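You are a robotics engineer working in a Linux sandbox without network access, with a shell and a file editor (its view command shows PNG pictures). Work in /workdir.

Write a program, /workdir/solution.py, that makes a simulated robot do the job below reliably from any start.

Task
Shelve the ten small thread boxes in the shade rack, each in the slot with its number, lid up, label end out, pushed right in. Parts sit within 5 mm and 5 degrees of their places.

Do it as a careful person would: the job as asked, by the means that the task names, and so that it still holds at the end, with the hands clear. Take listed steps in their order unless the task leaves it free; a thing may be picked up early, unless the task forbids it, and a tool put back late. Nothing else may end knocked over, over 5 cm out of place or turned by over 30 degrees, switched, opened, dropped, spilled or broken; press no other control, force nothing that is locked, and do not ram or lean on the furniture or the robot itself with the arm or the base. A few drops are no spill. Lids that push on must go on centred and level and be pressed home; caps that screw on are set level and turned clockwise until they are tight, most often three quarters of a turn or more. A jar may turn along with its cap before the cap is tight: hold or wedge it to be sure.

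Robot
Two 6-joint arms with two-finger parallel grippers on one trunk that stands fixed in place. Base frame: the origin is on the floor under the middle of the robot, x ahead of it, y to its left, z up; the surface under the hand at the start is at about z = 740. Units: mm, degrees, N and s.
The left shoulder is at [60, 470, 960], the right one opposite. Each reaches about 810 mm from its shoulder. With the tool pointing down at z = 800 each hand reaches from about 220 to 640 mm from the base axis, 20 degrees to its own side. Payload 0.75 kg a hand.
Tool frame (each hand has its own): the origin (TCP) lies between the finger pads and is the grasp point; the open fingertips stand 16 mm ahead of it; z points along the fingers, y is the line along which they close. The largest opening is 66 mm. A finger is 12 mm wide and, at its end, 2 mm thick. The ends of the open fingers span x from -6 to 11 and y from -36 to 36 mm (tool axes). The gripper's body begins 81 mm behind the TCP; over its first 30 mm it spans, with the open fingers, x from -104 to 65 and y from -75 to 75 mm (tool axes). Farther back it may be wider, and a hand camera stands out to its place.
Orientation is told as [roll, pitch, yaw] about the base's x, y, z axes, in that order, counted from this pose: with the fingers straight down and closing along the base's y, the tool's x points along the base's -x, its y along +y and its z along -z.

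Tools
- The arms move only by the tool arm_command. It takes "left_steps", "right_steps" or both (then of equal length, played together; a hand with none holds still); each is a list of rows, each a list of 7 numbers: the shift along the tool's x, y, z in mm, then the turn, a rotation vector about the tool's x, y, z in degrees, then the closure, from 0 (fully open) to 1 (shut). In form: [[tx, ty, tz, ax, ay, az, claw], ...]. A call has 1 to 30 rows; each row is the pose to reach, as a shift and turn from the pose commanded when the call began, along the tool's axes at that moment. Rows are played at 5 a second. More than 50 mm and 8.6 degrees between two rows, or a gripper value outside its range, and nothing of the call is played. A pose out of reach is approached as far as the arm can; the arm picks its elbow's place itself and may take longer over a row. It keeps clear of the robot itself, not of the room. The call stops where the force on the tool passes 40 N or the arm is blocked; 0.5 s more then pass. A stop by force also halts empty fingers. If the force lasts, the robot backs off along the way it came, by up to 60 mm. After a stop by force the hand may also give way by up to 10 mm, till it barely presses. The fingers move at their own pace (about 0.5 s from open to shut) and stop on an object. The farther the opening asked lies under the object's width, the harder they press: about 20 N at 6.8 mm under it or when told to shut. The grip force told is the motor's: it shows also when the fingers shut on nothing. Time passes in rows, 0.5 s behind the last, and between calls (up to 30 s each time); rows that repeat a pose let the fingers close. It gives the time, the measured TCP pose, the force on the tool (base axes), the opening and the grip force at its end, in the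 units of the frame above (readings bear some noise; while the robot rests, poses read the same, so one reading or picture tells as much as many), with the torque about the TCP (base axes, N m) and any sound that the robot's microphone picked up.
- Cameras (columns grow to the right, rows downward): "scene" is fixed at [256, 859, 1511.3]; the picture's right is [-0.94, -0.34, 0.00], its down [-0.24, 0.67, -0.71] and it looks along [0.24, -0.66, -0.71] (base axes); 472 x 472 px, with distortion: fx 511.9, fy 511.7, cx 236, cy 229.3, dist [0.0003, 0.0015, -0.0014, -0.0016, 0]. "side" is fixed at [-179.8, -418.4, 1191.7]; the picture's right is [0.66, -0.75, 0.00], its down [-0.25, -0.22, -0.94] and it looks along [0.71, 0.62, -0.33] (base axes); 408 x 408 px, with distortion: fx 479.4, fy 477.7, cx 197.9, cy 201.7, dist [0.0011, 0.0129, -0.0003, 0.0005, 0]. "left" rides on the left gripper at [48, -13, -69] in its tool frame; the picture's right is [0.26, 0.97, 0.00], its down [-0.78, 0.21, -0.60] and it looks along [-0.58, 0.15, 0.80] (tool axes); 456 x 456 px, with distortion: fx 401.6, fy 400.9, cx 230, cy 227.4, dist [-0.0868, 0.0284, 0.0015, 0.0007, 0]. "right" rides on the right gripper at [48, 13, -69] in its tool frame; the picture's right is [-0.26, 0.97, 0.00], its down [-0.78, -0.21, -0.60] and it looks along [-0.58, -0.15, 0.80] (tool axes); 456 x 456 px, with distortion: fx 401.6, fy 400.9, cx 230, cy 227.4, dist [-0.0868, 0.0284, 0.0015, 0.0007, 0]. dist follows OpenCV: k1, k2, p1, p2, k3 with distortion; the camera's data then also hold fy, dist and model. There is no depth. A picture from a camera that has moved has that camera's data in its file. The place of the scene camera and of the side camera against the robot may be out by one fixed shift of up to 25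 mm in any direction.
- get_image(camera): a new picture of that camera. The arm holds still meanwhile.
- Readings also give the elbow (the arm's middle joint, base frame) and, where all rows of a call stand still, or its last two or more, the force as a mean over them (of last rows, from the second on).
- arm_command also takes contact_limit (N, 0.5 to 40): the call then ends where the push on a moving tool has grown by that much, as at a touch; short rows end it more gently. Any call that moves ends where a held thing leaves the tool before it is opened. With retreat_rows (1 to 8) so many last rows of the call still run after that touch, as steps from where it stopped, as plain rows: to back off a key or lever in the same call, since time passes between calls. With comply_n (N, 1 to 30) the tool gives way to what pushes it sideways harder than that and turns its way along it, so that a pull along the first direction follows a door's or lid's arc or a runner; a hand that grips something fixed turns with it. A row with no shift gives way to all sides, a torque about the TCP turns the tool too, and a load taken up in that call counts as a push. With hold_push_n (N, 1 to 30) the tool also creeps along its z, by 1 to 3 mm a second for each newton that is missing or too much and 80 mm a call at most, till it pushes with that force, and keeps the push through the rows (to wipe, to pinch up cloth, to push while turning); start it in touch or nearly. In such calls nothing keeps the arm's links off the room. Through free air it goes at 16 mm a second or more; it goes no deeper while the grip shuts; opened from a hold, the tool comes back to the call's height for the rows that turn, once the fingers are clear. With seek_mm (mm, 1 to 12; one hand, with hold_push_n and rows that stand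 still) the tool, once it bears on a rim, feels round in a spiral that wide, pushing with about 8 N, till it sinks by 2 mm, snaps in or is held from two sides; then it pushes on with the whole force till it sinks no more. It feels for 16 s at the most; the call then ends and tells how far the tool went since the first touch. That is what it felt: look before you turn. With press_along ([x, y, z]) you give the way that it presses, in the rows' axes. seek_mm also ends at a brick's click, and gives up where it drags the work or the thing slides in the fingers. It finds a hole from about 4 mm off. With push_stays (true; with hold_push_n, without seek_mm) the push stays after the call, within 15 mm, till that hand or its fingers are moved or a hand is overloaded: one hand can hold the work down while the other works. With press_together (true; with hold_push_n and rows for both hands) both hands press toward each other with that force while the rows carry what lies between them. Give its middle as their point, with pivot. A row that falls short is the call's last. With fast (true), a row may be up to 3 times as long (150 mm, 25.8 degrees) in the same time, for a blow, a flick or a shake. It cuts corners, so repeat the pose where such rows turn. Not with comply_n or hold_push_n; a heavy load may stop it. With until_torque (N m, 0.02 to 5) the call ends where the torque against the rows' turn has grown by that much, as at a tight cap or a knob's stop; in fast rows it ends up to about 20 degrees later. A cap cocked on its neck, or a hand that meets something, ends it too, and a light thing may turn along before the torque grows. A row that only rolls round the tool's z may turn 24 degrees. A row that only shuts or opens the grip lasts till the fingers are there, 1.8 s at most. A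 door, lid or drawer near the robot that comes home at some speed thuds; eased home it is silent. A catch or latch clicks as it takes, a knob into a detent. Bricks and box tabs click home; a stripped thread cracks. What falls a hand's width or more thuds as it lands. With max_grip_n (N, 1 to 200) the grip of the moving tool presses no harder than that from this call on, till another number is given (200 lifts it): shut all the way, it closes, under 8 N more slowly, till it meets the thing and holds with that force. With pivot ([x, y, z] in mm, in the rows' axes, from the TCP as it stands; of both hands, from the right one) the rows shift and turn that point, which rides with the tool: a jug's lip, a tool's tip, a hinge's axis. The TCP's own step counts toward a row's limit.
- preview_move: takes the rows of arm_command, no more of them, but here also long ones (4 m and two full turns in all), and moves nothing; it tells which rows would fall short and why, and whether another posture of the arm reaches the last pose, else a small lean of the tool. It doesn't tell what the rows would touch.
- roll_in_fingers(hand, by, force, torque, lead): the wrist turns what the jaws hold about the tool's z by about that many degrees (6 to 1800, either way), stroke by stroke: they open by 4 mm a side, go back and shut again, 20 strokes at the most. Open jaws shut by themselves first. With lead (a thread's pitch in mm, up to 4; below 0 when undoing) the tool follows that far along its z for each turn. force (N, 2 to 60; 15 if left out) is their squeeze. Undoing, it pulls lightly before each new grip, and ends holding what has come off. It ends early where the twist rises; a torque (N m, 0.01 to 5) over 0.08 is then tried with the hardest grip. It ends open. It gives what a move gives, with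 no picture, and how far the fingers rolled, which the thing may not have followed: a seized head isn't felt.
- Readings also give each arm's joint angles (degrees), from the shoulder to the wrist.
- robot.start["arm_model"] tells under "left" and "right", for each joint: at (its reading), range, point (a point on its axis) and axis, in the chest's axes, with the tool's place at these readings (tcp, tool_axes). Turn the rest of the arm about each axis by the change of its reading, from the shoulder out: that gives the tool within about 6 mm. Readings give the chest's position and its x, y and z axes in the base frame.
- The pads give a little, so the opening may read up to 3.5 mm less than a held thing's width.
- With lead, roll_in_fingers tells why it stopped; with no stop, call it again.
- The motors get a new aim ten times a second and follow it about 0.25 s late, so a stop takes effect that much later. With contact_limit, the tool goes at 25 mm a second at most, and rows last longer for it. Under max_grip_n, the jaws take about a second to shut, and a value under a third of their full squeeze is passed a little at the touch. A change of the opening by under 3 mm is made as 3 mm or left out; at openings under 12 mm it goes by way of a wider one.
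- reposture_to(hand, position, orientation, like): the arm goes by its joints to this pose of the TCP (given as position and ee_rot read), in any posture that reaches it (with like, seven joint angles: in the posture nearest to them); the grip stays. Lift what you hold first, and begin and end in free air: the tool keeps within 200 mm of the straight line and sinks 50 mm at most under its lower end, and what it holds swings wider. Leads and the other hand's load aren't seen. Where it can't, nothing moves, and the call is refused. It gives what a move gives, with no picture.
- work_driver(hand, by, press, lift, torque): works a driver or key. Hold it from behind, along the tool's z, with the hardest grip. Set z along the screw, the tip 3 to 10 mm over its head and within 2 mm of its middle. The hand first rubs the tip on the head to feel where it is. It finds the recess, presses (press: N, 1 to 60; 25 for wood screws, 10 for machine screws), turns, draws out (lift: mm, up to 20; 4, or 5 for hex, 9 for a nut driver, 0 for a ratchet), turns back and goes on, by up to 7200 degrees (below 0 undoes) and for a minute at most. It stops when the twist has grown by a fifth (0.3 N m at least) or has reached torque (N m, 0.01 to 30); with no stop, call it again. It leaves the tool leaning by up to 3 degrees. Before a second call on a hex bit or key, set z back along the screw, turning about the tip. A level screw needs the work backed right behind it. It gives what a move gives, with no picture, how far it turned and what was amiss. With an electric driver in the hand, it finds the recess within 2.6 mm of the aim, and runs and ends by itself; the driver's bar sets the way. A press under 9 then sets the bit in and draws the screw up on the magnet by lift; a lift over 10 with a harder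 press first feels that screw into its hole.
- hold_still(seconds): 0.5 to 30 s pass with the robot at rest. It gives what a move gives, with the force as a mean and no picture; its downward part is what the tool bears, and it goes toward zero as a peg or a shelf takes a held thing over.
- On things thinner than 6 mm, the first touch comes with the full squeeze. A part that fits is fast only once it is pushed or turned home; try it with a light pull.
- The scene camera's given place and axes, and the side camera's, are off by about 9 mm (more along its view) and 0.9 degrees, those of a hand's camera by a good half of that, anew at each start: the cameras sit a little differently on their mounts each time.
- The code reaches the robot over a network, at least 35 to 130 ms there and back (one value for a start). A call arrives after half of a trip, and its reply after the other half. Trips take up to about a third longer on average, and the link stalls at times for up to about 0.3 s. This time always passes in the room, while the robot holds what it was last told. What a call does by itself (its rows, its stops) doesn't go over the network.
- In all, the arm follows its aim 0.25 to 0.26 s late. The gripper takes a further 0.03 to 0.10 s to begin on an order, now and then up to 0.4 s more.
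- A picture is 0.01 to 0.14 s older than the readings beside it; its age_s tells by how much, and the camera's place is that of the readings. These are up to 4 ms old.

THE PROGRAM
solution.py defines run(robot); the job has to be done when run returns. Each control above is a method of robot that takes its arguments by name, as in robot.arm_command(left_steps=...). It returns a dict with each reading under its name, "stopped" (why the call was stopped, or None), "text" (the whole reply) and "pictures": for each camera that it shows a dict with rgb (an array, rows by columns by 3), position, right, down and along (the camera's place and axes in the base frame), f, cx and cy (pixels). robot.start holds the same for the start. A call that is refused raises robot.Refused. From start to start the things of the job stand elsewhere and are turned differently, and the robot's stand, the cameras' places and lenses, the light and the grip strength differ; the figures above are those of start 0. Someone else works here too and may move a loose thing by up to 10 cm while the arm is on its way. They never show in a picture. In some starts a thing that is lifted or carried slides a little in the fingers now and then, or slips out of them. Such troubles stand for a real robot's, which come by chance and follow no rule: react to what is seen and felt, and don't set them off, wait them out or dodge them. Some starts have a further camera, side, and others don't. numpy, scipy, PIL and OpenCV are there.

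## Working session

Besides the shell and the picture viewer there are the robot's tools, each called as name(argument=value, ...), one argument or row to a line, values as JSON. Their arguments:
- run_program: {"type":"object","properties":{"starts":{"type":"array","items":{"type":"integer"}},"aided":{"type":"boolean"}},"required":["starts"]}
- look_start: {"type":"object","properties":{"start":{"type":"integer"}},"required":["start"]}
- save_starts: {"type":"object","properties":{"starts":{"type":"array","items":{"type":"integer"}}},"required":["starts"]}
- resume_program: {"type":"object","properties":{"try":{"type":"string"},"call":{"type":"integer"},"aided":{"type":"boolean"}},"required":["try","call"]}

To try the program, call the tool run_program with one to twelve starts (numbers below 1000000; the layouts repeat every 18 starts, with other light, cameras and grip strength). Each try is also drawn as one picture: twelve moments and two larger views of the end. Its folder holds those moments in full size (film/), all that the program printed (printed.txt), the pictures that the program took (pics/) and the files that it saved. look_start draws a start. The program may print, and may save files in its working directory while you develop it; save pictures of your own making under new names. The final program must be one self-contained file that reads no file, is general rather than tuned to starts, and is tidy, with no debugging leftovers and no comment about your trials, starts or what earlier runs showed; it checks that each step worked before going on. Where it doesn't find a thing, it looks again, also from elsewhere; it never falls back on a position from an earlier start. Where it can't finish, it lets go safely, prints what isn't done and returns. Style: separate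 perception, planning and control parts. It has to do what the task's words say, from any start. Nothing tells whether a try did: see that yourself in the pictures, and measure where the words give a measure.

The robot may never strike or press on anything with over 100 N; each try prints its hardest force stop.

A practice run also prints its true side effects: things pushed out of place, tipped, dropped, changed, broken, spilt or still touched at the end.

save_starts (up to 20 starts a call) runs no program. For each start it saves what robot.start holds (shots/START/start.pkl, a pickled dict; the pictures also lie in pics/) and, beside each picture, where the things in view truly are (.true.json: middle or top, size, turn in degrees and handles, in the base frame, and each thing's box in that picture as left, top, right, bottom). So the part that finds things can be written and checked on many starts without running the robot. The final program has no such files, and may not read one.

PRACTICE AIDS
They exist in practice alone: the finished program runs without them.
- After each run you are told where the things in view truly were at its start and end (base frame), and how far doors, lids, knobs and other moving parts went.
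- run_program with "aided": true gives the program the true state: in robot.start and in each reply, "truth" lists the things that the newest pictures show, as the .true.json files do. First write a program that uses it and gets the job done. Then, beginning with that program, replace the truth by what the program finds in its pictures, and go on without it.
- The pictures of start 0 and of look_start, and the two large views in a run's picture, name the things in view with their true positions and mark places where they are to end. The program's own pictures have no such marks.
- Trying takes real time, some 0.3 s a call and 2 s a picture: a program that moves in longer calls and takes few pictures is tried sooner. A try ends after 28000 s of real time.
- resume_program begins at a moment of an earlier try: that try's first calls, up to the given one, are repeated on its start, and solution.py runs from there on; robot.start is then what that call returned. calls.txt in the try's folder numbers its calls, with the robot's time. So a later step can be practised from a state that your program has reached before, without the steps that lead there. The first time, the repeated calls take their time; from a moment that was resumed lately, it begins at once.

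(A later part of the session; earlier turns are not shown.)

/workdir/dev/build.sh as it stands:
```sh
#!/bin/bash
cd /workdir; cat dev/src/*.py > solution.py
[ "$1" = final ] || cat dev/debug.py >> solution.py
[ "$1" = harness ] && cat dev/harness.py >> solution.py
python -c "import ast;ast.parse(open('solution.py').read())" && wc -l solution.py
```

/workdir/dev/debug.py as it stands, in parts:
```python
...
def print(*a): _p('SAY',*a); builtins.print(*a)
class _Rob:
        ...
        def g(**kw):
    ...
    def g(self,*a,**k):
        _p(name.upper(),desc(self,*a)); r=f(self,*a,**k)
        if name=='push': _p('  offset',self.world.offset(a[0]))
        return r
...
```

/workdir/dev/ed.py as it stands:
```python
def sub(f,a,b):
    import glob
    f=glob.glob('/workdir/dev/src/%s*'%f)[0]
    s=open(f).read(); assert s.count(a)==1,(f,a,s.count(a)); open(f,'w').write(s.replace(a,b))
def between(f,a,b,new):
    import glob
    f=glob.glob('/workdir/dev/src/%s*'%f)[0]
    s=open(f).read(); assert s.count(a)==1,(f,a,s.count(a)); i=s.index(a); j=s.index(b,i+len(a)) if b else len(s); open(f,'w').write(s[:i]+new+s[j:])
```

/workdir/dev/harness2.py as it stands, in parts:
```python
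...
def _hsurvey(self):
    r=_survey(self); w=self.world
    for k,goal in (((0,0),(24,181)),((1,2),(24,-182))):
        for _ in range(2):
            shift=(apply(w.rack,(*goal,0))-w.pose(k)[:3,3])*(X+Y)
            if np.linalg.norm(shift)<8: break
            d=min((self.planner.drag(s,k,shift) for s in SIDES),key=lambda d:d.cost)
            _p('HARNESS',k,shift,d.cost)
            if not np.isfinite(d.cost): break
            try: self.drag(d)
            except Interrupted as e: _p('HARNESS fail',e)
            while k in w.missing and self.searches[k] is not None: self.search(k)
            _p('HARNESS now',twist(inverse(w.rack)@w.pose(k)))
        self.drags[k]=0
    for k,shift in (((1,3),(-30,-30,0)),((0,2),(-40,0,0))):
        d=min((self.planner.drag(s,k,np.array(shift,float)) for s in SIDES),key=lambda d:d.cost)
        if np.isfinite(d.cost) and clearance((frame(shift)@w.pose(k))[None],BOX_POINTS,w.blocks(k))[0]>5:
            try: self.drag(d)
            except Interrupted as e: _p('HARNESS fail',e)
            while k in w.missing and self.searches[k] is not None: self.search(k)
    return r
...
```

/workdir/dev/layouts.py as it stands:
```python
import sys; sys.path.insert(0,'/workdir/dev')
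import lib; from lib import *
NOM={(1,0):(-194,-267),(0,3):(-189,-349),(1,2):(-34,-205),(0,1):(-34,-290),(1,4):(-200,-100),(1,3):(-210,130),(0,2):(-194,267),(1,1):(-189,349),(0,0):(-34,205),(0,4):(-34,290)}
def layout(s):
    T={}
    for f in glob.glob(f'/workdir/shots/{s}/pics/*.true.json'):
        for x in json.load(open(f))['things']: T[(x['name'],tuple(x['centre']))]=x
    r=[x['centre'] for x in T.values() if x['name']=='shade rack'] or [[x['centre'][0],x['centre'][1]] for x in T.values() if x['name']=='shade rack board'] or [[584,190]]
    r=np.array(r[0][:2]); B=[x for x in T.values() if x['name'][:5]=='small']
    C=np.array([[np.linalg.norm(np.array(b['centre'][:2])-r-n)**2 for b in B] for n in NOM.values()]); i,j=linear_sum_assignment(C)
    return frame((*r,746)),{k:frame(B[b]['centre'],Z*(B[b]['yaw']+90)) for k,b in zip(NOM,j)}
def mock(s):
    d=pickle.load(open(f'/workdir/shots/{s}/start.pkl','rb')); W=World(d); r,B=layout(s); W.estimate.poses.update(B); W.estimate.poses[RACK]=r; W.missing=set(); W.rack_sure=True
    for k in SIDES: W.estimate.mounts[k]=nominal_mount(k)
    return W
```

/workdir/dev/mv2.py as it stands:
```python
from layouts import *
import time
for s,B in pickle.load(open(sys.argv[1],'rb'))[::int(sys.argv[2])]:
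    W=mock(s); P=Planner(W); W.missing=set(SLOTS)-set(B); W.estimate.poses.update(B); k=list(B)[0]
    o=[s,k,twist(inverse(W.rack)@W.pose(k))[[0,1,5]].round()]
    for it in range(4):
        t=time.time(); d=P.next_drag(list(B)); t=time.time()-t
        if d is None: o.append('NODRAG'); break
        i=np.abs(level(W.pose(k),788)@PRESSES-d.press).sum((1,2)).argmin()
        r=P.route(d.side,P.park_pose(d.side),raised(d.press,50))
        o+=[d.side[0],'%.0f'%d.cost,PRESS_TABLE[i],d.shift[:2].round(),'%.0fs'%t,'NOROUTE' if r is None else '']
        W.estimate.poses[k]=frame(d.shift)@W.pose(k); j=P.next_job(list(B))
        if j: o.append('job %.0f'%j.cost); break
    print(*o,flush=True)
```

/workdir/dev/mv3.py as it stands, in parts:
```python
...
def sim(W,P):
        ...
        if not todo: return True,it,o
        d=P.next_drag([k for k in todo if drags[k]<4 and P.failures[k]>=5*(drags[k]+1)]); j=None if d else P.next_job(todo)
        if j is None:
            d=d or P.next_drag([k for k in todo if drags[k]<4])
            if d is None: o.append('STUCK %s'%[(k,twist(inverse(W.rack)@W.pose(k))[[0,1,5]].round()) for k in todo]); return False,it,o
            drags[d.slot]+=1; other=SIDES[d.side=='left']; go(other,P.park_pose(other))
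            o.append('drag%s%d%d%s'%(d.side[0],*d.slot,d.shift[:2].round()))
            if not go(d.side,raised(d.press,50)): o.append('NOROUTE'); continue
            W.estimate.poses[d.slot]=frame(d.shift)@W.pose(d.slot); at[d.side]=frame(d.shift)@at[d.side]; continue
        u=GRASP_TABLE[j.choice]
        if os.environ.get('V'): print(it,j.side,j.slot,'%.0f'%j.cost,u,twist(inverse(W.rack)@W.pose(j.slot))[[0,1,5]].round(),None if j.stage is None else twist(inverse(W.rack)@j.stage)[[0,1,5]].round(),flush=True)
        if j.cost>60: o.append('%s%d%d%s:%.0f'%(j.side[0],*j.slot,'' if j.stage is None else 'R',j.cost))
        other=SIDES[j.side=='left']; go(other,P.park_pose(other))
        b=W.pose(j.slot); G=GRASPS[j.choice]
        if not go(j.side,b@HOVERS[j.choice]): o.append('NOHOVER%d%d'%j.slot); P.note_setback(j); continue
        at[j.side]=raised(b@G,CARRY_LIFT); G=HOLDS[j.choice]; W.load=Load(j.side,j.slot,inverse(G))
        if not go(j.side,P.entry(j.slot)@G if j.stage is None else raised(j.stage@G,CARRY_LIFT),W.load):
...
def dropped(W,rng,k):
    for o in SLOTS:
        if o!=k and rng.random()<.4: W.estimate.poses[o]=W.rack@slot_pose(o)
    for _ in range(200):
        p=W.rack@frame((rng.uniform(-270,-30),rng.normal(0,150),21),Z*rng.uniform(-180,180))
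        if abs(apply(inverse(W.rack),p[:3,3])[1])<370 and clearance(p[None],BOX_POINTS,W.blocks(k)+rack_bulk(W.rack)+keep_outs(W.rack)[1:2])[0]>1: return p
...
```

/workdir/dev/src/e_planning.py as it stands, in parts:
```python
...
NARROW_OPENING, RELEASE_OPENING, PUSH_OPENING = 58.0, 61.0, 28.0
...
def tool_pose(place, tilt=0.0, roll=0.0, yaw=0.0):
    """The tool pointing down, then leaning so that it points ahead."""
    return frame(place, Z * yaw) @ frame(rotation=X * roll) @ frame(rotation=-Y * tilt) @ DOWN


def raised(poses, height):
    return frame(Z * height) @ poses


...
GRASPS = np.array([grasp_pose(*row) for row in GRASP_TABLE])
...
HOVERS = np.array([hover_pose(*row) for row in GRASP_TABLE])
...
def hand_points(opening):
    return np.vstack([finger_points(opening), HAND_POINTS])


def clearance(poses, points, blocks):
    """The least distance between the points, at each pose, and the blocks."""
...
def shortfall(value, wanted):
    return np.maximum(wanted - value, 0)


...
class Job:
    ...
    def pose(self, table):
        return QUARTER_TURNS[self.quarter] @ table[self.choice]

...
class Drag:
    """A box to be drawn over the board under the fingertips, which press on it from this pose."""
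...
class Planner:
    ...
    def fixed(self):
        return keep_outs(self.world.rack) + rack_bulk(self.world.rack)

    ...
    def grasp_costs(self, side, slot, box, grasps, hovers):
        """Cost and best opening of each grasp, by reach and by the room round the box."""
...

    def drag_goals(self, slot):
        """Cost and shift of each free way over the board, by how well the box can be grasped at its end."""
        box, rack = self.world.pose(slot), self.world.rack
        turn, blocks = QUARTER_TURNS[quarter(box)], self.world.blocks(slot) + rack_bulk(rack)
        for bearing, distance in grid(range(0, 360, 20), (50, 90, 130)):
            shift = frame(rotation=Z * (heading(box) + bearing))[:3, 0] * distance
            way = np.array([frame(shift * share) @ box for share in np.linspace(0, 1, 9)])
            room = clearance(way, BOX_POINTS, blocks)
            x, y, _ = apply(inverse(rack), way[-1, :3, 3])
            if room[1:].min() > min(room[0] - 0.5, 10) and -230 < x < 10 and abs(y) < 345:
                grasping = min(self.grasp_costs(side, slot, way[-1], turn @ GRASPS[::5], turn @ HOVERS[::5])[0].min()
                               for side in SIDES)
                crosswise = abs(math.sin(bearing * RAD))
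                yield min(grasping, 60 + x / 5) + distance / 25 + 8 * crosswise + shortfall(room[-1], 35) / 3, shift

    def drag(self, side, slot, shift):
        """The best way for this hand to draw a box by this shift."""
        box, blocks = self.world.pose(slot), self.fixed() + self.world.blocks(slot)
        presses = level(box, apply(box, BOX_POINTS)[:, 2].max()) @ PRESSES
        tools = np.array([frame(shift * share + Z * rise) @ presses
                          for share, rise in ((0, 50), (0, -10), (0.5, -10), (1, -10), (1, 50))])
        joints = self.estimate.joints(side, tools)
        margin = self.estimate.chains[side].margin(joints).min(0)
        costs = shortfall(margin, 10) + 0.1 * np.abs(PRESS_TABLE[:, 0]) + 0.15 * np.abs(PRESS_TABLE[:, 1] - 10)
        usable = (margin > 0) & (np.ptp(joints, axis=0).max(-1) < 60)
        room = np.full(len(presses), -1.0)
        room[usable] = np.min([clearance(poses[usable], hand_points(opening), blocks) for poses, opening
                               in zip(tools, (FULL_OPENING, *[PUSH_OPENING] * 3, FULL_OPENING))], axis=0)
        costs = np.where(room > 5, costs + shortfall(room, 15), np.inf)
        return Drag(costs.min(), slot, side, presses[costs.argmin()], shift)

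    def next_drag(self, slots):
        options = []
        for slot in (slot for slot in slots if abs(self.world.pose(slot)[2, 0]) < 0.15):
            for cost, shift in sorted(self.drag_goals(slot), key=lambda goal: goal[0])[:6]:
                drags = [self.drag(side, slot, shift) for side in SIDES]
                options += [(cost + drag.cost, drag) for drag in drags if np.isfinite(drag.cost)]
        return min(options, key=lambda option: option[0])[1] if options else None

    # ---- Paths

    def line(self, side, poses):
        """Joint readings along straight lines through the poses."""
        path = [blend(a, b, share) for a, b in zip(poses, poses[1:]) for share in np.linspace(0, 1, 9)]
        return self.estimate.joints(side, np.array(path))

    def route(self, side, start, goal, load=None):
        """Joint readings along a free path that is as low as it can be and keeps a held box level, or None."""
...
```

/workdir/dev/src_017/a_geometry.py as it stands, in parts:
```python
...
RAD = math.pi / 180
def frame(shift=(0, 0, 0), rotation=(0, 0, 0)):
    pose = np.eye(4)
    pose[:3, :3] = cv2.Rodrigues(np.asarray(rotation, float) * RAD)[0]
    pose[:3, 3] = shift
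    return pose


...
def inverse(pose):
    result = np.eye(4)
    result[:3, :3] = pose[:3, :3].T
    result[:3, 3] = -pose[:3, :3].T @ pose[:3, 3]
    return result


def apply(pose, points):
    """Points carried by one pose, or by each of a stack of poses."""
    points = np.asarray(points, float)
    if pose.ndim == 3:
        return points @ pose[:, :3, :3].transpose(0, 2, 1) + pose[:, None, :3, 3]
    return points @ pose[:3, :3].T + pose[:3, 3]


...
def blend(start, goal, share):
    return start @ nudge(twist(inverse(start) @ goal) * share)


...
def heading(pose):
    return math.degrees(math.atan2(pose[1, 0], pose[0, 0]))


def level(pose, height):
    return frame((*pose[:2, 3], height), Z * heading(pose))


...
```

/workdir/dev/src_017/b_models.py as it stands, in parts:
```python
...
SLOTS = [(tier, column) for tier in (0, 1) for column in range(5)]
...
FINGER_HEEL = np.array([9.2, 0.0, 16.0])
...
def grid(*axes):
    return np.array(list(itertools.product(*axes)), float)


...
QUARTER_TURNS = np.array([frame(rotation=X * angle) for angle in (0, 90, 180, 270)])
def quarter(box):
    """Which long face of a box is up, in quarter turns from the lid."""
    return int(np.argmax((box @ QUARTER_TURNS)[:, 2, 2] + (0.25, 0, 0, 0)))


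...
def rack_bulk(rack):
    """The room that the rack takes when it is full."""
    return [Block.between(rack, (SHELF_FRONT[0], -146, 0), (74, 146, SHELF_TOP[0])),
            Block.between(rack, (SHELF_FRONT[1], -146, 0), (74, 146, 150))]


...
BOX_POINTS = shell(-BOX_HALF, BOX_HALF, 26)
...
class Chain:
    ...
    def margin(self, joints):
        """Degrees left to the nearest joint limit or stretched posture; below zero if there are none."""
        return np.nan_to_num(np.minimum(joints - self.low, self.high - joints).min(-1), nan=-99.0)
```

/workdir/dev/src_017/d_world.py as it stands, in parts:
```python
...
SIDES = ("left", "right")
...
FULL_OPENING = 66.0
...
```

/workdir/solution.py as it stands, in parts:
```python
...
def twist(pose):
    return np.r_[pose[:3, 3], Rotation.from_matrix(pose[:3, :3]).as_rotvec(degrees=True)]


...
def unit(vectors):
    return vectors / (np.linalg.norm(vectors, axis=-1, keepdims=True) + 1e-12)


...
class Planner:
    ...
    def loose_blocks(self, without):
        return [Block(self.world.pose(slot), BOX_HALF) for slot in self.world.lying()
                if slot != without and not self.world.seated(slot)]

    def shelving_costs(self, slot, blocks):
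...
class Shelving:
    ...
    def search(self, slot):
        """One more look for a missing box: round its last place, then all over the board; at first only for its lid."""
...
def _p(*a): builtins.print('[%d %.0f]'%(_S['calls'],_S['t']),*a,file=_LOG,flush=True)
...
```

```bash
cd /workdir/dev; export OMP_NUM_THREADS=1 OPENBLAS_NUM_THREADS=1; grep -E "^1085|^1106" /tmp/m1.txt; cat > dg1.py <<'E'
from mv3 import *
for n in map(int,sys.argv[1:]):
    s=n%18; rng=np.random.default_rng(n); W=mock(s); P=Planner(W); k=SLOTS[rng.integers(10)]; p=dropped(W,rng,k); W.estimate.poses[k]=p
    print(n,[min(P.grasp_costs(s,k,p,GRASPS,HOVERS)[0]) for s in SIDES])
    for c,sh in sorted(P.drag_goals(k),key=lambda g:g[0])[:8]: print('%.0f'%c,sh.round(),[P.drag(s,k,sh).cost for s in SIDES])
E
python dg1.py 1085 1106
```

```text
1085 5 OK 25 [534. 240.] (1, 0) [-109.   65.  -89.] 210s l00R:237 dragl02[50.  3.] dragl02[50.  3.] dragl02[50.  3.] dragl00[47. 17.] r00R:225 dragl00[-38. -32.] dragl00[38. 32.] dragl00[-38. -32.] dragl02[-50.  -3.] dragr01[29. 41.] dragr01[-29. -41.] dragr01[29. 41.] dragr01[-29. -41.] dragl10[-33.  84.]
1106 8 OK 16 [534. 140.] (0, 2) [-112.  -54.   88.] 85s dragl04[-43. -26.] dragl04[43. 26.] dragl04[-43. -26.] dragl04[43. 26.] dragl02[-27.  86.]
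1085 [np.float64(inf), np.float64(inf)]
8 [ -42. -123.    0.] [np.float64(0.05798767715668873), np.float64(inf)]
50 [  1. -50.   0.] [np.float64(0.05798767715668873), np.float64(inf)]
52 [  2. -90.   0.] [np.float64(0.05798767715668873), np.float64(inf)]
54 [   3. -130.    0.] [np.float64(0.7116228525267356), np.float64(inf)]
1106 [np.float64(inf), np.float64(inf)]
7 [-30.  40.   0.] [np.float64(0.05798767715668873), np.float64(5.428541480628155)]
8 [-34. -37.   0.] [np.float64(0.05798767715668873), np.float64(3.0)]
8 [-15.  48.   0.] [np.float64(0.05798767715668873), np.float64(7.0)]
8 [-34. -83.   0.] [np.float64(0.05798767715668873), np.float64(3.0)]
9 [-19. -46.   0.] [np.float64(0.05798767715668873), np.float64(3.0)]
9 [-42.  27.   0.] [np.float64(0.05798767715668873), np.float64(3.820036596490425)]
10 [-27.  86.   0.] [np.float64(0.05798767715668873), np.float64(12.4491265662008)]
12 [-49.  11.   0.] [np.float64(0.05798767715668873), np.float64(3.0)]
```

```bash
cd /workdir/dev; export OMP_NUM_THREADS=1 OPENBLAS_NUM_THREADS=1; python - <<'E'
from ed import *
between('e','    def drag_goals(self, slot):','    def drag(self, side, slot, shift):','''    def grasping(self, slot, box):
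        """What the best of a sample of grasps would cost if the box lay there."""
        turn = QUARTER_TURNS[quarter(box)]
        return min(self.grasp_costs(side, slot, box, turn @ GRASPS[::5], turn @ HOVERS[::5])[0].min() for side in SIDES)

    def drag_goals(self, slot):
        """Cost and shift of each free way over the board, by how well the box can be grasped if it lags a little."""
        box, rack = self.world.pose(slot), self.world.rack
        blocks = self.world.blocks(slot) + rack_bulk(rack)
        for bearing, distance in grid(range(0, 360, 20), (40, 70, 105, 140)):
            shift = frame(rotation=Z * (heading(box) + bearing))[:3, 0] * distance
            way = np.array([frame(shift * share) @ box for share in np.linspace(0, 1, 9)])
            room = clearance(way, BOX_POINTS, blocks)
            x, y, _ = apply(inverse(rack), way[-1, :3, 3])
            if room[1:].min() > min(room[0] - 0.5, 10) and -230 < x < 10 and abs(y) < 345:
                cost = min(self.grasping(slot, blend(box, way[-1], 1 - 18 / distance)), 60 + x / 5) + distance / 40
                yield cost + 8 * abs(math.sin(bearing * RAD)) + shortfall(room[-1], 35) / 3, shift

''')
between('e','    def next_drag(self, slots):','    # ---- Paths','''    def next_drag(self, slots):
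        """A drag for the box that is hardest to grasp, of those that can be dragged."""
        for slot in sorted(slots, key=lambda slot: -self.grasping(slot, self.world.pose(slot))):
            if abs(self.world.pose(slot)[2, 0]) < 0.15:
                goals = sorted(self.drag_goals(slot), key=lambda goal: goal[0])[:10]
                drags = [self.drag(side, slot, shift, cost) for cost, shift in goals for side in SIDES]
                if any(np.isfinite(drag.cost) for drag in drags):
                    return min(drags, key=lambda drag: drag.cost)
        return None

''')
sub('e','def drag(self, side, slot, shift):','def drag(self, side, slot, shift, cost):')
sub('e','''        costs = np.where(room > 5, costs + shortfall(room, 15), np.inf)
''','''        costs = np.where(room > 5, cost + costs + shortfall(room, 15), np.inf)
''')
E
sed -i 's/self.planner.drag(s,k,shift)/self.planner.drag(s,k,shift,0)/; s/self.planner.drag(s,k,np.array(shift,float))/self.planner.drag(s,k,np.array(shift,float),0)/' harness2.py
sed -i 's/W.estimate.poses\[k\]=frame(d.shift)@W.pose(k); j=/W.estimate.poses[d.slot]=frame(d.shift-17*unit(d.shift))@W.pose(d.slot); j=/' mv2.py
sed -i 's/W.estimate.poses\[d.slot\]=frame(d.shift)@W.pose(d.slot); at/W.estimate.poses[d.slot]=frame(d.shift-17*unit(d.shift))@W.pose(d.slot); at/' mv3.py
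sleep 200; cat /tmp/m0.txt /tmp/m1.txt | grep -E "FAIL|NO|drag|Error|R:[0-9]{3}" | cut -c1-260|tail -n +5; wc -l /tmp/m?.txt; timeout 350 python mv2.py /tmp/bad0.pkl 3
```

```text
82 10 OK 13 [584. 240.] (1, 2) [  23. -228.   -1.] 19s dragr12[-50.   1.]
85 13 OK 14 [584. 240.] (1, 2) [  26. -188.   -1.] 20s dragr12[-47. -16.]
1085 5 OK 25 [534. 240.] (1, 0) [-109.   65.  -89.] 210s l00R:237 dragl02[50.  3.] dragl02[50.  3.] dragl02[50.  3.] dragl00[47. 17.] r00R:225 dragl00[-38. -32.] dragl00[38. 32.] dragl00[-38. -32.] dragl02[-50.  -3.] dragr01[29. 41.] dragr01[-29. -41.] dragr01
1106 8 OK 16 [534. 140.] (0, 2) [-112.  -54.   88.] 85s dragl04[-43. -26.] dragl04[43. 26.] dragl04[-43. -26.] dragl04[43. 26.] dragl02[-27.  86.]
   78 /tmp/m0.txt
  148 /tmp/m1.txt
  226 total
0 (0, 0) [ 28. 178. 179.] l 10 [ 20.  30. 100.] [-98.  38.] 5s  job 23
0 (0, 1) [  69. -288.  -41.] r 17 [ 0. 40. 60.] [-140.    2.] 1s  job 30
0 (1, 2) [  11. -182.   -1.] r 18 [-20.  60.  60.] [-66. -23.] 1s  job 18
1 (1, 2) [  18. -180.   -1.] NODRAG
3 (0, 1) [  -9. -349.  -69.] r 11 [  0.  30. 100.] [-92. 106.] 1s  job 36
3 (0, 1) [ -11. -311.  -69.] r 13 [  0.  40. 100.] [-92.  51.] 1s  job 29
3 (1, 1) [-143.  373.    1.] l 5 [ 0. 10. 80.] [ 99. -34.] 3s  job 11
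3 (1, 2) [  27. -263.   -1.] r 19 [-40.  50.  20.] [-105.    2.] 0s  job 42
4 (0, 1) [  68. -287.   -8.] r 20 [-40.  50.  40.] [-104.   15.] 0s  job 17
4 (0, 1) [  46. -298.   -8.] l 15 [-40.  50. 340.] [-69.  10.] 0s  job 26
4 (1, 2) [  -5. -234.  -93.] l 16 [20. 50. 80.] [-48. -51.] 1s  job 43
4 (1, 2) [   5. -235.  -93.] l 18 [20. 50. 80.] [-94. -48.] 1s  job 10
5 (1, 2) [  13. -179.   -1.] r 19 [-40.  50.  80.] [-99. -34.] 1s  job 2
5 (1, 2) [  32. -193.   -1.] r 16 [-40.  40.  60.] [-66. -23.] 1s  job 8
6 (0, 0) [ 29. 200. 179.] l 5 [  0.  20. 120.] [-70.   1.] 3s  job 34
6 (1, 2) [  33. -179.   -1.] NODRAG
7 (0, 0) [ 26. 193. 179.] l 7 [  0.  30. 120.] [-65.  25.] 3s  job 34
7 (1, 2) [  24. -185.   -1.] r 17 [-20.  60.  60.] [-66. -23.] 1s  job 30
8 (0, 0) [ 19. 179. 179.] l 9 [ 20.  20. 100.] [-98.  38.] 4s  job 20
8 (0, 0) [ 31. 204. 179.] l 4 [  0.  20. 120.] [-105.    2.] 4s  job 23
```

```bash
cd /workdir/dev; export OMP_NUM_THREADS=1 OPENBLAS_NUM_THREADS=1; cat > dg2.py <<'E'
from layouts import *
for s,xy in ((6,(33,-179)),(1,(18,-180)),(4,(40,-180)),(3,(30,-180))):
    W=mock(s); P=Planner(W); k=(1,2); W.estimate.poses[k]=W.rack@frame((*xy,21),-Z); W.missing=set(SLOTS)-{k}
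    G=sorted(P.drag_goals(k),key=lambda g:g[0]); print(s,W.rack[:2,3],len(G),[(sh.round()[:2],[round(P.drag(a,k,sh,c).cost,0) for a in SIDES]) for c,sh in G if any(np.isfinite(P.drag(a,k,sh,c).cost) for a in SIDES)])
    T=grid((-52,-40,-20,0),range(0,71,10),range(0,360,20),(-30,-15,0,15,30))
    PR=np.array([tool_pose(X*a,t,r,y)@frame(-FINGER_HEEL) for a,t,y,r in T]); box=W.pose(k); pr=level(box,788)@PR
    for side in SIDES:
        m=np.min([W.estimate.margin(side,raised(pr,h)) for h in (-10,30)],0); room=clearance(raised(pr,-5),hand_points(28),P.fixed())
        ok=(m>0)&(room>5); print(side,ok.sum(),[(tuple(T[i]),int(m[i]),int(room[i])) for i in np.argsort(-np.minimum(m,room))[:4]])
E
python dg2.py | sed 's/np.float64//g'
```

```text
6 [584. 240.] 12 [(array([-31., -25.]), [(inf), (93.0)]), (array([-38., -13.]), [(inf), (93.0)])]
left 4 [(((-52.0), (10.0), (80.0), (-30.0)), 7, 5), (((-52.0), (50.0), (0.0), (15.0)), 5, 5), (((-52.0), (60.0), (0.0), (15.0)), 6, 4), (((-52.0), (50.0), (40.0), (-30.0)), 3, 6)]
right 33 [(((-52.0), (60.0), (20.0), (30.0)), 3, 8), (((-52.0), (60.0), (60.0), (0.0)), 3, 19), (((-52.0), (50.0), (60.0), (-15.0)), 3, 17), (((-52.0), (70.0), (40.0), (0.0)), 3, 7)]
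1 [584. 290.] 16 []
left 75 [(((-52.0), (30.0), (60.0), (-30.0)), 14, 14), (((-52.0), (20.0), (80.0), (-30.0)), 12, 19), (((-52.0), (50.0), (40.0), (-30.0)), 13, 11), (((-52.0), (60.0), (0.0), (15.0)), 14, 11)]
right 0 [(((-52.0), (70.0), (40.0), (15.0)), -2, 0), (((-52.0), (60.0), (60.0), (-30.0)), -2, 8), (((-52.0), (70.0), (60.0), (0.0)), -2, 7), (((-52.0), (60.0), (80.0), (-30.0)), -3, 8)]
4 [584. 290.] 11 []
left 22 [(((-52.0), (20.0), (80.0), (-30.0)), 8, 15), (((-52.0), (30.0), (60.0), (-30.0)), 11, 7), (((-52.0), (60.0), (20.0), (0.0)), 7, 7), (((-52.0), (60.0), (0.0), (30.0)), 7, 8)]
right 0 [(((-52.0), (70.0), (40.0), (15.0)), -6, 0), (((-52.0), (70.0), (60.0), (-15.0)), -6, 0), (((-52.0), (70.0), (60.0), (-30.0)), -6, -5), (((-52.0), (70.0), (40.0), (30.0)), -6, -5)]
3 [634. 240.] 14 []
left 0 [(((-52.0), (70.0), (0.0), (0.0)), 3, 2), (((-52.0), (60.0), (20.0), (-30.0)), 3, 2), (((-52.0), (50.0), (340.0), (30.0)), 2, 1), (((-52.0), (60.0), (340.0), (30.0)), 5, 1)]
right 0 [(((-52.0), (70.0), (40.0), (15.0)), -3, 0), (((-52.0), (70.0), (40.0), (0.0)), -3, 7), (((-52.0), (60.0), (20.0), (30.0)), -3, 8), (((-52.0), (60.0), (40.0), (15.0)), -4, 16)]
```

```bash
cd /workdir/dev; export OMP_NUM_THREADS=1 OPENBLAS_NUM_THREADS=1; python - <<'E'
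from ed import *
between('e','# Ways to set both fingertips','def hand_points','''def press_pose(along, tilt, roll, yaw):
    """Both fingertips on a box's upper face or, with the tool rolled, the lower one alone."""
    return tool_pose(X * along, tilt, roll, yaw) @ frame(np.sign(roll) * Y * PUSH_OPENING / 2 - FINGER_HEEL)


PRESS_TABLE = np.vstack([grid((-40, -20, 0, 20, 40), range(0, 61, 10), (0,), range(0, 360, 20)),
                         grid((-49, -25, 25, 49), range(0, 61, 10), (-30, 30), range(0, 360, 20))])
PRESSES = np.array([press_pose(*row) for row in PRESS_TABLE])


''')
between('e','    def drag(self, side, slot, shift, cost):','    # ---- Paths','''    def press_costs(self, side, slot, presses, shift):
        """What reach and room add to each of these presses, on the way down, along the shift and up again."""
        blocks = self.fixed() + self.world.blocks(slot)
        tools = np.array([frame(shift * share + Z * rise) @ presses
                          for share, rise in ((0, 50), (0, -10), (0.5, -10), (1, -10), (1, 50))])
        joints = self.estimate.joints(side, tools)
        margin = self.estimate.chains[side].margin(joints).min(0)
        usable = (margin > 0) & (np.ptp(joints, axis=0).max(-1) < 60)
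        room = np.full(len(presses), -1.0)
        room[usable] = np.min([clearance(poses[usable], hand_points(opening), blocks) for poses, opening
                               in zip(tools, (FULL_OPENING, *[PUSH_OPENING] * 3, FULL_OPENING))], axis=0)
        return np.where(room > 5, shortfall(margin, 10) + shortfall(room, 15), np.inf)

    def drags(self, slot):
        """The best press of each hand for each free way."""
        box, goals = self.world.pose(slot), list(self.drag_goals(slot))
        presses = level(box, apply(box, BOX_POINTS)[:, 2].max()) @ PRESSES
        manner = np.abs(PRESS_TABLE - (0, 10, 0, 0)) @ (0.1, 0.15, 0.5, 0)
        for side in SIDES:
            costs = manner + self.press_costs(side, slot, presses, 0 * X)
            chosen = np.argsort(costs)[:80]
            for cost, shift in goals:
                costs = cost + manner[chosen] + self.press_costs(side, slot, presses[chosen], shift)
                if np.isfinite(costs.min()):
                    yield Drag(costs.min(), slot, side, presses[chosen[costs.argmin()]], shift)

    def next_drag(self, slots):
        """A drag for the box that is hardest to grasp, of those that lie on a long face and can be dragged."""
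        lying = [slot for slot in slots if abs(self.world.pose(slot)[2, 0]) < 0.15]
        for slot in sorted(lying, key=lambda slot: -self.grasping(slot, self.world.pose(slot))):
            if drags := list(self.drags(slot)):
                return min(drags, key=lambda drag: drag.cost)
        return None

''')
E
pkill -f mv3.py; cat /tmp/m0.txt /tmp/m1.txt | grep -E "FAIL|NO|drag|Error|R:[0-9]{3}" | cut -c1-260|tail -n +9; wc -l /tmp/m?.txt
(timeout 550 python mv2.py /tmp/bad1.pkl 3 > /tmp/b1.txt &); timeout 550 python mv2.py /tmp/bad0.pkl 3; sleep 5; cat /tmp/b1.txt
```

```text
   82 /tmp/m0.txt
  150 /tmp/m1.txt
  232 total
0 (0, 0) [ 28. 178. 179.] l 10 [ 20.  30.   0. 100.] [-98.  38.] 2s  job 23
0 (0, 1) [  69. -288.  -41.] r 17 [ 0. 40.  0. 60.] [-140.    2.] 1s  job 30
0 (1, 2) [  11. -182.   -1.] r 18 [-20.  60.   0.  60.] [-66. -23.] 1s  job 18
1 (1, 2) [  18. -180.   -1.] l 27 [-49.  20. -30.  80.] [-99. -34.] 1s  job 2
3 (0, 1) [  -9. -349.  -69.] r 11 [  0.  30.   0. 100.] [-92. 106.] 1s  job 36
3 (0, 1) [ -11. -311.  -69.] r 13 [  0.  40.   0. 100.] [-92.  51.] 1s  job 29
3 (1, 1) [-143.  373.    1.] l 5 [ 0. 10.  0. 80.] [ 99. -34.] 2s  job 11
3 (1, 2) [  27. -263.   -1.] r 19 [-40.  50.   0.  20.] [-105.    2.] 1s  job 42
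4 (0, 1) [  68. -287.   -8.] r 20 [-40.  50.   0.  40.] [-104.   15.] 0s  job 17
4 (0, 1) [  46. -298.   -8.] l 15 [-40.  50.   0. 340.] [-69.  10.] 1s  job 26
4 (1, 2) [  -5. -234.  -93.] l 16 [20. 50.  0. 80.] [-48. -51.] 2s  job 43
4 (1, 2) [   5. -235.  -93.] l 18 [20. 50.  0. 80.] [-94. -48.] 2s  job 10
5 (1, 2) [  13. -179.   -1.] r 19 [-40.  50.   0.  80.] [-99. -34.] 2s  job 2
5 (1, 2) [  32. -193.   -1.] r 16 [-40.  40.   0.  60.] [-66. -23.] 2s  job 8
6 (0, 0) [ 29. 200. 179.] l 5 [  0.  20.   0. 120.] [-70.   1.] 2s  job 34
6 (1, 2) [  33. -179.   -1.] r 50 [-49.  60. -30.  40.] [-99. -34.] 1s  job 5
7 (0, 0) [ 26. 193. 179.] l 7 [  0.  30.   0. 120.] [-65.  25.] 2s  job 34
7 (1, 2) [  24. -185.   -1.] r 17 [-20.  60.   0.  60.] [-66. -23.] 1s  job 30
8 (0, 0) [ 19. 179. 179.] l 9 [ 20.  20.   0. 100.] [-98.  38.] 3s  job 20
8 (0, 0) [ 31. 204. 179.] l 4 [  0.  20.   0. 120.] [-105.    2.] 3s  job 23
9 (0, 1) [  36. -339.  -40.] r 9 [ 0. 50.  0. 60.] [-54.  45.] 1s  job 19
10 (0, 1) [  34. -321.  -37.] r 7 [ 0. 40.  0. 60.] [-84.  63.] 1s  job 10
10 (1, 2) [  11. -184.   -1.] r 26 [-40.  50.   0.  60.] [-54. -44.] 1s  job 10
11 (0, 0) [ 26. 198. 179.] l 6 [  0.  20.   0. 120.] [-70.   1.] 3s  job 34
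11 (1, 2) [  30. -205.   -1.] r 13 [-20.  40.   0.  40.] [-70.   1.] 1s  job 42
12 (1, 2) [  29. -185.   -1.] r 12 [ 0. 50.  0. 60.] [-66. -23.] 1s  job 36
13 (1, 2) [  33. -197.   -1.] r 22 [-40.  50.   0.  60.] [-66. -23.] 1s  job 14
13 (1, 2) [  25. -218.   -1.] r 16 [-40.  40.   0.  40.] [-70.   1.] 1s  job 10
13 (1, 2) [  30. -183.   -1.] r 27 [-40.  50.   0.  60.] [-66. -23.] 1s  job 11
14 (1, 1) [-110.  374.    1.] l 5 [  0.  10.   0. 100.] [-98. -38.] 3s  job 10
15 (0, 0) [ 25. 200. 179.] l 5 [  0.  20.   0. 120.] [-70.   1.] 3s  job 35
15 (0, 4) [-47. 375.   1.] l 5 [ 0. 10.  0. 80.] [-98. -38.] 3s  job 9
16 (0, 0) [ 28. 187. 179.] l 8 [ 20.  20.   0. 100.] [-65.  25.] 2s  job 36
16 (0, 4) [-52. 372.   1.] l 5 [ 0. 10.  0. 80.] [-98. -38.] 3s  job 4
16 (1, 2) [  20. -199.   -1.] r 12 [-40.  40.   0.  40.] [-38. -13.] 2s  job 41
17 (1, 2) [  31. -186.   -1.] r 17 [-40.  60.   0.  60.] [-66. -23.] 1s  job 43
```

```bash
cd /workdir/dev; cat > harness2.py <<'E'


# ---- practice harness: drags boxes into tight spots, to exercise the freeing code
_survey=Shelving.survey; _nj=Planner.next_job
_T=[(0,0),(1,2)]
def _dr(P,k,shift):
    g=P.drag_goals; P.drag_goals=lambda s:[(0,shift)]
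    try: return min(P.drags(k),key=lambda d:d.cost,default=None)
    finally: del P.drag_goals
def _hsurvey(self):
    r=_survey(self); w=self.world
    for k,goal in (((0,0),(24,181)),((1,2),(20,-182))):
        for _ in range(3):
            shift=(apply(w.rack,(*goal,0))-w.pose(k)[:3,3])*(X+Y)
            if np.linalg.norm(shift)<10: break
            d=_dr(self.planner,k,shift+8*unit(shift)*X) or _dr(self.planner,k,shift*.75)
            _p('HARNESS',k,shift,d and d.cost)
            if not d: break
            try: self.drag(d)
            except Interrupted as e: _p('HARNESS fail',e)
            while k in w.missing and self.searches[k] is not None: self.search(k)
            _p('HARNESS now',twist(inverse(w.rack)@w.pose(k)))
            self.drags[k]=0
    return r
Shelving.survey=_hsurvey
def _hnj(self,slots):
    s=[k for k in slots if k in _T]
    if not s: raise SystemExit
    j=_nj(self,s)
    if j is None and all(np.isinf(self.shelving_costs(k,self.loose_blocks(k))).all() for k in s): return _nj(self,slots)
    return j
Planner.next_job=_hnj
_nd=Planner.next_drag
Planner.next_drag=lambda self,slots:_nd(self,[k for k in slots if k in _T])
_work=Shelving.work
def _hwork(self):
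    try: _work(self)
    except SystemExit: pass
Shelving.work=_hwork
Shelving.left_to_do=lambda self:[]
E
./build.sh; cat harness2.py >> ../solution.py; cat /tmp/b1.txt; awk 'length>120{print FILENAME": "FNR}' src/*.py
```

```text
2258 solution.py
9 (0, 1) [  36. -339.  -40.] r 9 [ 0. 50.  0. 60.] [-54.  45.] 1s  job 19
10 (0, 1) [  34. -321.  -37.] r 7 [ 0. 40.  0. 60.] [-84.  63.] 1s  job 10
10 (1, 2) [  11. -184.   -1.] r 26 [-40.  50.   0.  60.] [-54. -44.] 1s  job 10
11 (0, 0) [ 26. 198. 179.] l 6 [  0.  20.   0. 120.] [-70.   1.] 3s  job 34
11 (1, 2) [  30. -205.   -1.] r 13 [-20.  40.   0.  40.] [-70.   1.] 1s  job 42
12 (1, 2) [  29. -185.   -1.] r 12 [ 0. 50.  0. 60.] [-66. -23.] 1s  job 36
13 (1, 2) [  33. -197.   -1.] r 22 [-40.  50.   0.  60.] [-66. -23.] 1s  job 14
13 (1, 2) [  25. -218.   -1.] r 16 [-40.  40.   0.  40.] [-70.   1.] 1s  job 10
13 (1, 2) [  30. -183.   -1.] r 27 [-40.  50.   0.  60.] [-66. -23.] 1s  job 11
14 (1, 1) [-110.  374.    1.] l 5 [  0.  10.   0. 100.] [-98. -38.] 3s  job 10
15 (0, 0) [ 25. 200. 179.] l 5 [  0.  20.   0. 120.] [-70.   1.] 3s  job 35
15 (0, 4) [-47. 375.   1.] l 5 [ 0. 10.  0. 80.] [-98. -38.] 3s  job 9
16 (0, 0) [ 28. 187. 179.] l 8 [ 20.  20.   0. 100.] [-65.  25.] 2s  job 36
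16 (0, 4) [-52. 372.   1.] l 5 [ 0. 10.  0. 80.] [-98. -38.] 3s  job 4
16 (1, 2) [  20. -199.   -1.] r 12 [-40.  40.   0.  40.] [-38. -13.] 2s  job 41
17 (1, 2) [  31. -186.   -1.] r 17 [-40.  60.   0.  60.] [-66. -23.] 1s  job 43
src/e_planning.py: 324
```

run_program(
  starts=[1,6,4,12],
  aided=true,
)

```text
start 1: the program ran to its end; ended at 289 s after 134 calls; force stops 0; side effects: none; picture: runs/018_start1/film.png
truly, at the start (base frame, mm): small thread box middle [390.0, 23.0, 767.0], turned -90.0 degrees; small thread box middle [454.0, 629.0, 767.0], turned -97.0 degrees; small thread box middle [550.0, 85.0, 767.0], turned -91.0 degrees; small thread box middle [338.0, 426.0, 767.0], turned 26.0 degrees; small thread box middle [332.0, 161.0, 767.0], turned -37.0 degrees; small thread box middle [565.0, 505.0, 767.0], turned -93.0 degrees; small thread box middle [550.0, 0.0, 767.0], turned -89.0 degrees; small thread box middle [390.0, 557.0, 767.0], turned -90.0 degrees; small thread box middle [395.0, -59.0, 767.0], turned 91.0 degrees; small thread box middle [561.0, 613.0, 767.0], turned -6.0 degrees; shade rack middle [584.0, 290.0, 821.0], turned -90.0 degrees
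truly, at the end (base frame, mm): small thread box middle [390.0, 23.0, 767.0], turned -90.0 degrees; small thread box middle [454.0, 629.0, 767.0], turned -97.0 degrees; small thread box middle [595.0, 290.0, 867.0], turned -90.0 degrees; small thread box middle [338.0, 426.0, 767.0], turned 26.0 degrees; small thread box middle [332.0, 161.0, 767.0], turned -37.0 degrees; small thread box middle [595.0, 403.0, 801.0], turned -90.0 degrees; small thread box middle [550.0, 0.0, 767.0], turned -89.0 degrees; small thread box middle [390.0, 557.0, 767.0], turned -90.0 degrees; small thread box middle [395.0, -59.0, 767.0], turned 91.0 degrees; small thread box middle [561.0, 613.0, 767.0], turned -6.0 degrees; knurled nut middle [555.0, -450.0, 825.0], turned -90.0 degrees; cracked drive wheel middle [555.0, -450.0, 809.0], turned 0.0 degrees; orange banded cone middle [365.0, 727.0, 787.0], turned 70.0 degrees; bobbin winder middle [555.0, -500.0, 790.0], turned -90.0 degrees; purple banded cone middle [443.0, 727.0, 787.0], turned -150.0 degrees; new drive wheel middle [535.0, -330.0, 768.0], turned 0.0 degrees

start 6: the program ran to its end; ended at 540 s after 290 calls; force stops 0; side effects: none; picture: runs/018_start6/film.png
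truly, at the start (base frame, mm): small thread box middle [357.0, 5.0, 767.0], turned -68.0 degrees; small thread box middle [395.0, 589.0, 767.0], turned -89.0 degrees; small thread box middle [550.0, 35.0, 767.0], turned -91.0 degrees; small thread box middle [382.0, 391.0, 767.0], turned 36.0 degrees; small thread box middle [414.0, 127.0, 767.0], turned 134.0 degrees; small thread box middle [550.0, 445.0, 767.0], turned 89.0 degrees; small thread box middle [550.0, -50.0, 767.0], turned -89.0 degrees; small thread box middle [390.0, 507.0, 767.0], turned -90.0 degrees; small thread box middle [395.0, -109.0, 767.0], turned 91.0 degrees; small thread box middle [562.0, 560.0, 767.0], turned -74.0 degrees; shade rack middle [584.0, 240.0, 821.0], turned -90.0 degrees
truly, at the end (base frame, mm): small thread box middle [357.0, 5.0, 767.0], turned -68.0 degrees; small thread box middle [395.0, 589.0, 767.0], turned -89.0 degrees; small thread box middle [595.0, 239.0, 867.0], turned -90.0 degrees; small thread box middle [595.0, 184.0, 867.0], turned -90.0 degrees; small thread box middle [414.0, 127.0, 767.0], turned 134.0 degrees; small thread box middle [595.0, 353.0, 801.0], turned -90.0 degrees; small thread box middle [550.0, -50.0, 767.0], turned -89.0 degrees; small thread box middle [390.0, 507.0, 767.0], turned -90.0 degrees; small thread box middle [395.0, -109.0, 767.0], turned 91.0 degrees; small thread box middle [562.0, 560.0, 767.0], turned -74.0 degrees; knurled nut middle [555.0, -500.0, 825.0], turned -90.0 degrees; orange banded cone middle [365.0, 677.0, 787.0], turned 70.0 degrees; cracked drive wheel middle [555.0, -500.0, 809.0], turned 0.0 degrees; purple banded cone middle [443.0, 677.0, 787.0], turned -150.0 degrees; new drive wheel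 middle [535.0, -380.0, 768.0], turned 0.0 degrees; bobbin winder middle [555.0, -550.0, 790.0], turned -90.0 degrees

start 4: the program ran to its end; ended at 761 s after 408 calls; force stops 0; side effects: none; picture: runs/018_start4/film.png
truly, at the start (base frame, mm): small thread box middle [390.0, 23.0, 767.0], turned -90.0 degrees; small thread box middle [398.0, 652.0, 767.0], turned -88.0 degrees; small thread box middle [529.0, 69.0, 767.0], turned 177.0 degrees; small thread box middle [420.0, 392.0, 767.0], turned 37.0 degrees; small thread box middle [446.0, 197.0, 767.0], turned -14.0 degrees; small thread box middle [550.0, 495.0, 767.0], turned 89.0 degrees; small thread box middle [582.0, -40.0, 767.0], turned -98.0 degrees; small thread box middle [390.0, 557.0, 767.0], turned -90.0 degrees; small thread box middle [395.0, -59.0, 767.0], turned 91.0 degrees; small thread box middle [561.0, 633.0, 767.0], turned 122.0 degrees; shade rack middle [584.0, 290.0, 821.0], turned -90.0 degrees; shade rack board middle [585.0, 290.0, 743.0], turned -90.0 degrees
truly, at the end (base frame, mm): small thread box middle [595.0, 401.0, 867.0], turned -90.0 degrees; small thread box middle [398.0, 652.0, 767.0], turned -88.0 degrees; small thread box middle [595.0, 291.0, 867.0], turned -90.0 degrees; small thread box middle [595.0, 235.0, 867.0], turned -90.0 degrees; small thread box middle [595.0, 179.0, 867.0], turned -90.0 degrees; small thread box middle [595.0, 402.0, 801.0], turned -90.0 degrees; small thread box middle [581.0, -43.0, 767.0], turned -95.0 degrees; small thread box middle [595.0, 291.0, 801.0], turned -90.0 degrees; small thread box middle [395.0, -59.0, 767.0], turned 91.0 degrees; small thread box middle [561.0, 633.0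, 767.0], turned 123.0 degrees; knurled nut middle [555.0, -450.0, 825.0], turned -90.0 degrees; cracked drive wheel middle [555.0, -450.0, 809.0], turned 0.0 degrees; orange banded cone middle [365.0, 727.0, 787.0], turned 70.0 degrees; bobbin winder middle [555.0, -500.0, 790.0], turned -90.0 degrees; new drive wheel middle [535.0, -330.0, 768.0], turned 0.0 degrees; purple banded cone middle [443.0, 727.0, 787.0], turned -150.0 degrees
Trying again: things are not where they were.
Trying again: things are not where they were.

start 12: the program ran to its end; ended at 672 s after 310 calls; force stops 0; side effects: none; picture: runs/018_start12/film.png
truly, at the start (base frame, mm): small thread box middle [390.0, -127.0, 767.0], turned -90.0 degrees; small thread box middle [452.0, 500.0, 767.0], turned -95.0 degrees; small thread box middle [550.0, -65.0, 767.0], turned -91.0 degrees; small thread box middle [383.0, 254.0, 767.0], turned -136.0 degrees; small thread box middle [429.0, 37.0, 767.0], turned -62.0 degrees; small thread box middle [525.0, 348.0, 767.0], turned 85.0 degrees; small thread box middle [583.0, -168.0, 767.0], turned 110.0 degrees; small thread box middle [390.0, 407.0, 767.0], turned -90.0 degrees; small thread box middle [395.0, -209.0, 767.0], turned 91.0 degrees; small thread box middle [566.0, 478.0, 767.0], turned 170.0 degrees; shade rack middle [584.0, 140.0, 821.0], turned -90.0 degrees
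truly, at the end (base frame, mm): small thread box middle [390.0, -127.0, 767.0], turned -90.0 degrees; small thread box middle [452.0, 500.0, 767.0], turned -95.0 degrees; small thread box middle [561.0, -47.0, 767.0], turned -90.0 degrees; small thread box middle [383.0, 254.0, 767.0], turned -135.0 degrees; small thread box middle [429.0, 37.0, 767.0], turned -62.0 degrees; small thread box middle [389.0, 127.0, 767.0], turned 90.0 degrees; small thread box middle [583.0, -168.0, 767.0], turned 111.0 degrees; small thread box middle [390.0, 407.0, 767.0], turned -90.0 degrees; small thread box middle [395.0, -209.0, 767.0], turned 91.0 degrees; small thread box middle [566.0, 478.0, 767.0], turned 170.0 degrees; orange banded cone middle [365.0, 577.0, 787.0], turned 70.0 degrees; purple banded cone middle [443.0, 577.0, 787.0], turned -150.0 degrees; pink banded cone middle [365.0, 655.0, 787.0], turned 0.0 degrees; teal banded cone middle [443.0, 655.0, 787.0], turned 140.0 degrees; knurled nut middle [555.0, -600.0, 825.0], turned -90.0 degrees; new drive wheel middle [535.0, -480.0, 768.0], turned 0.0 degrees
```

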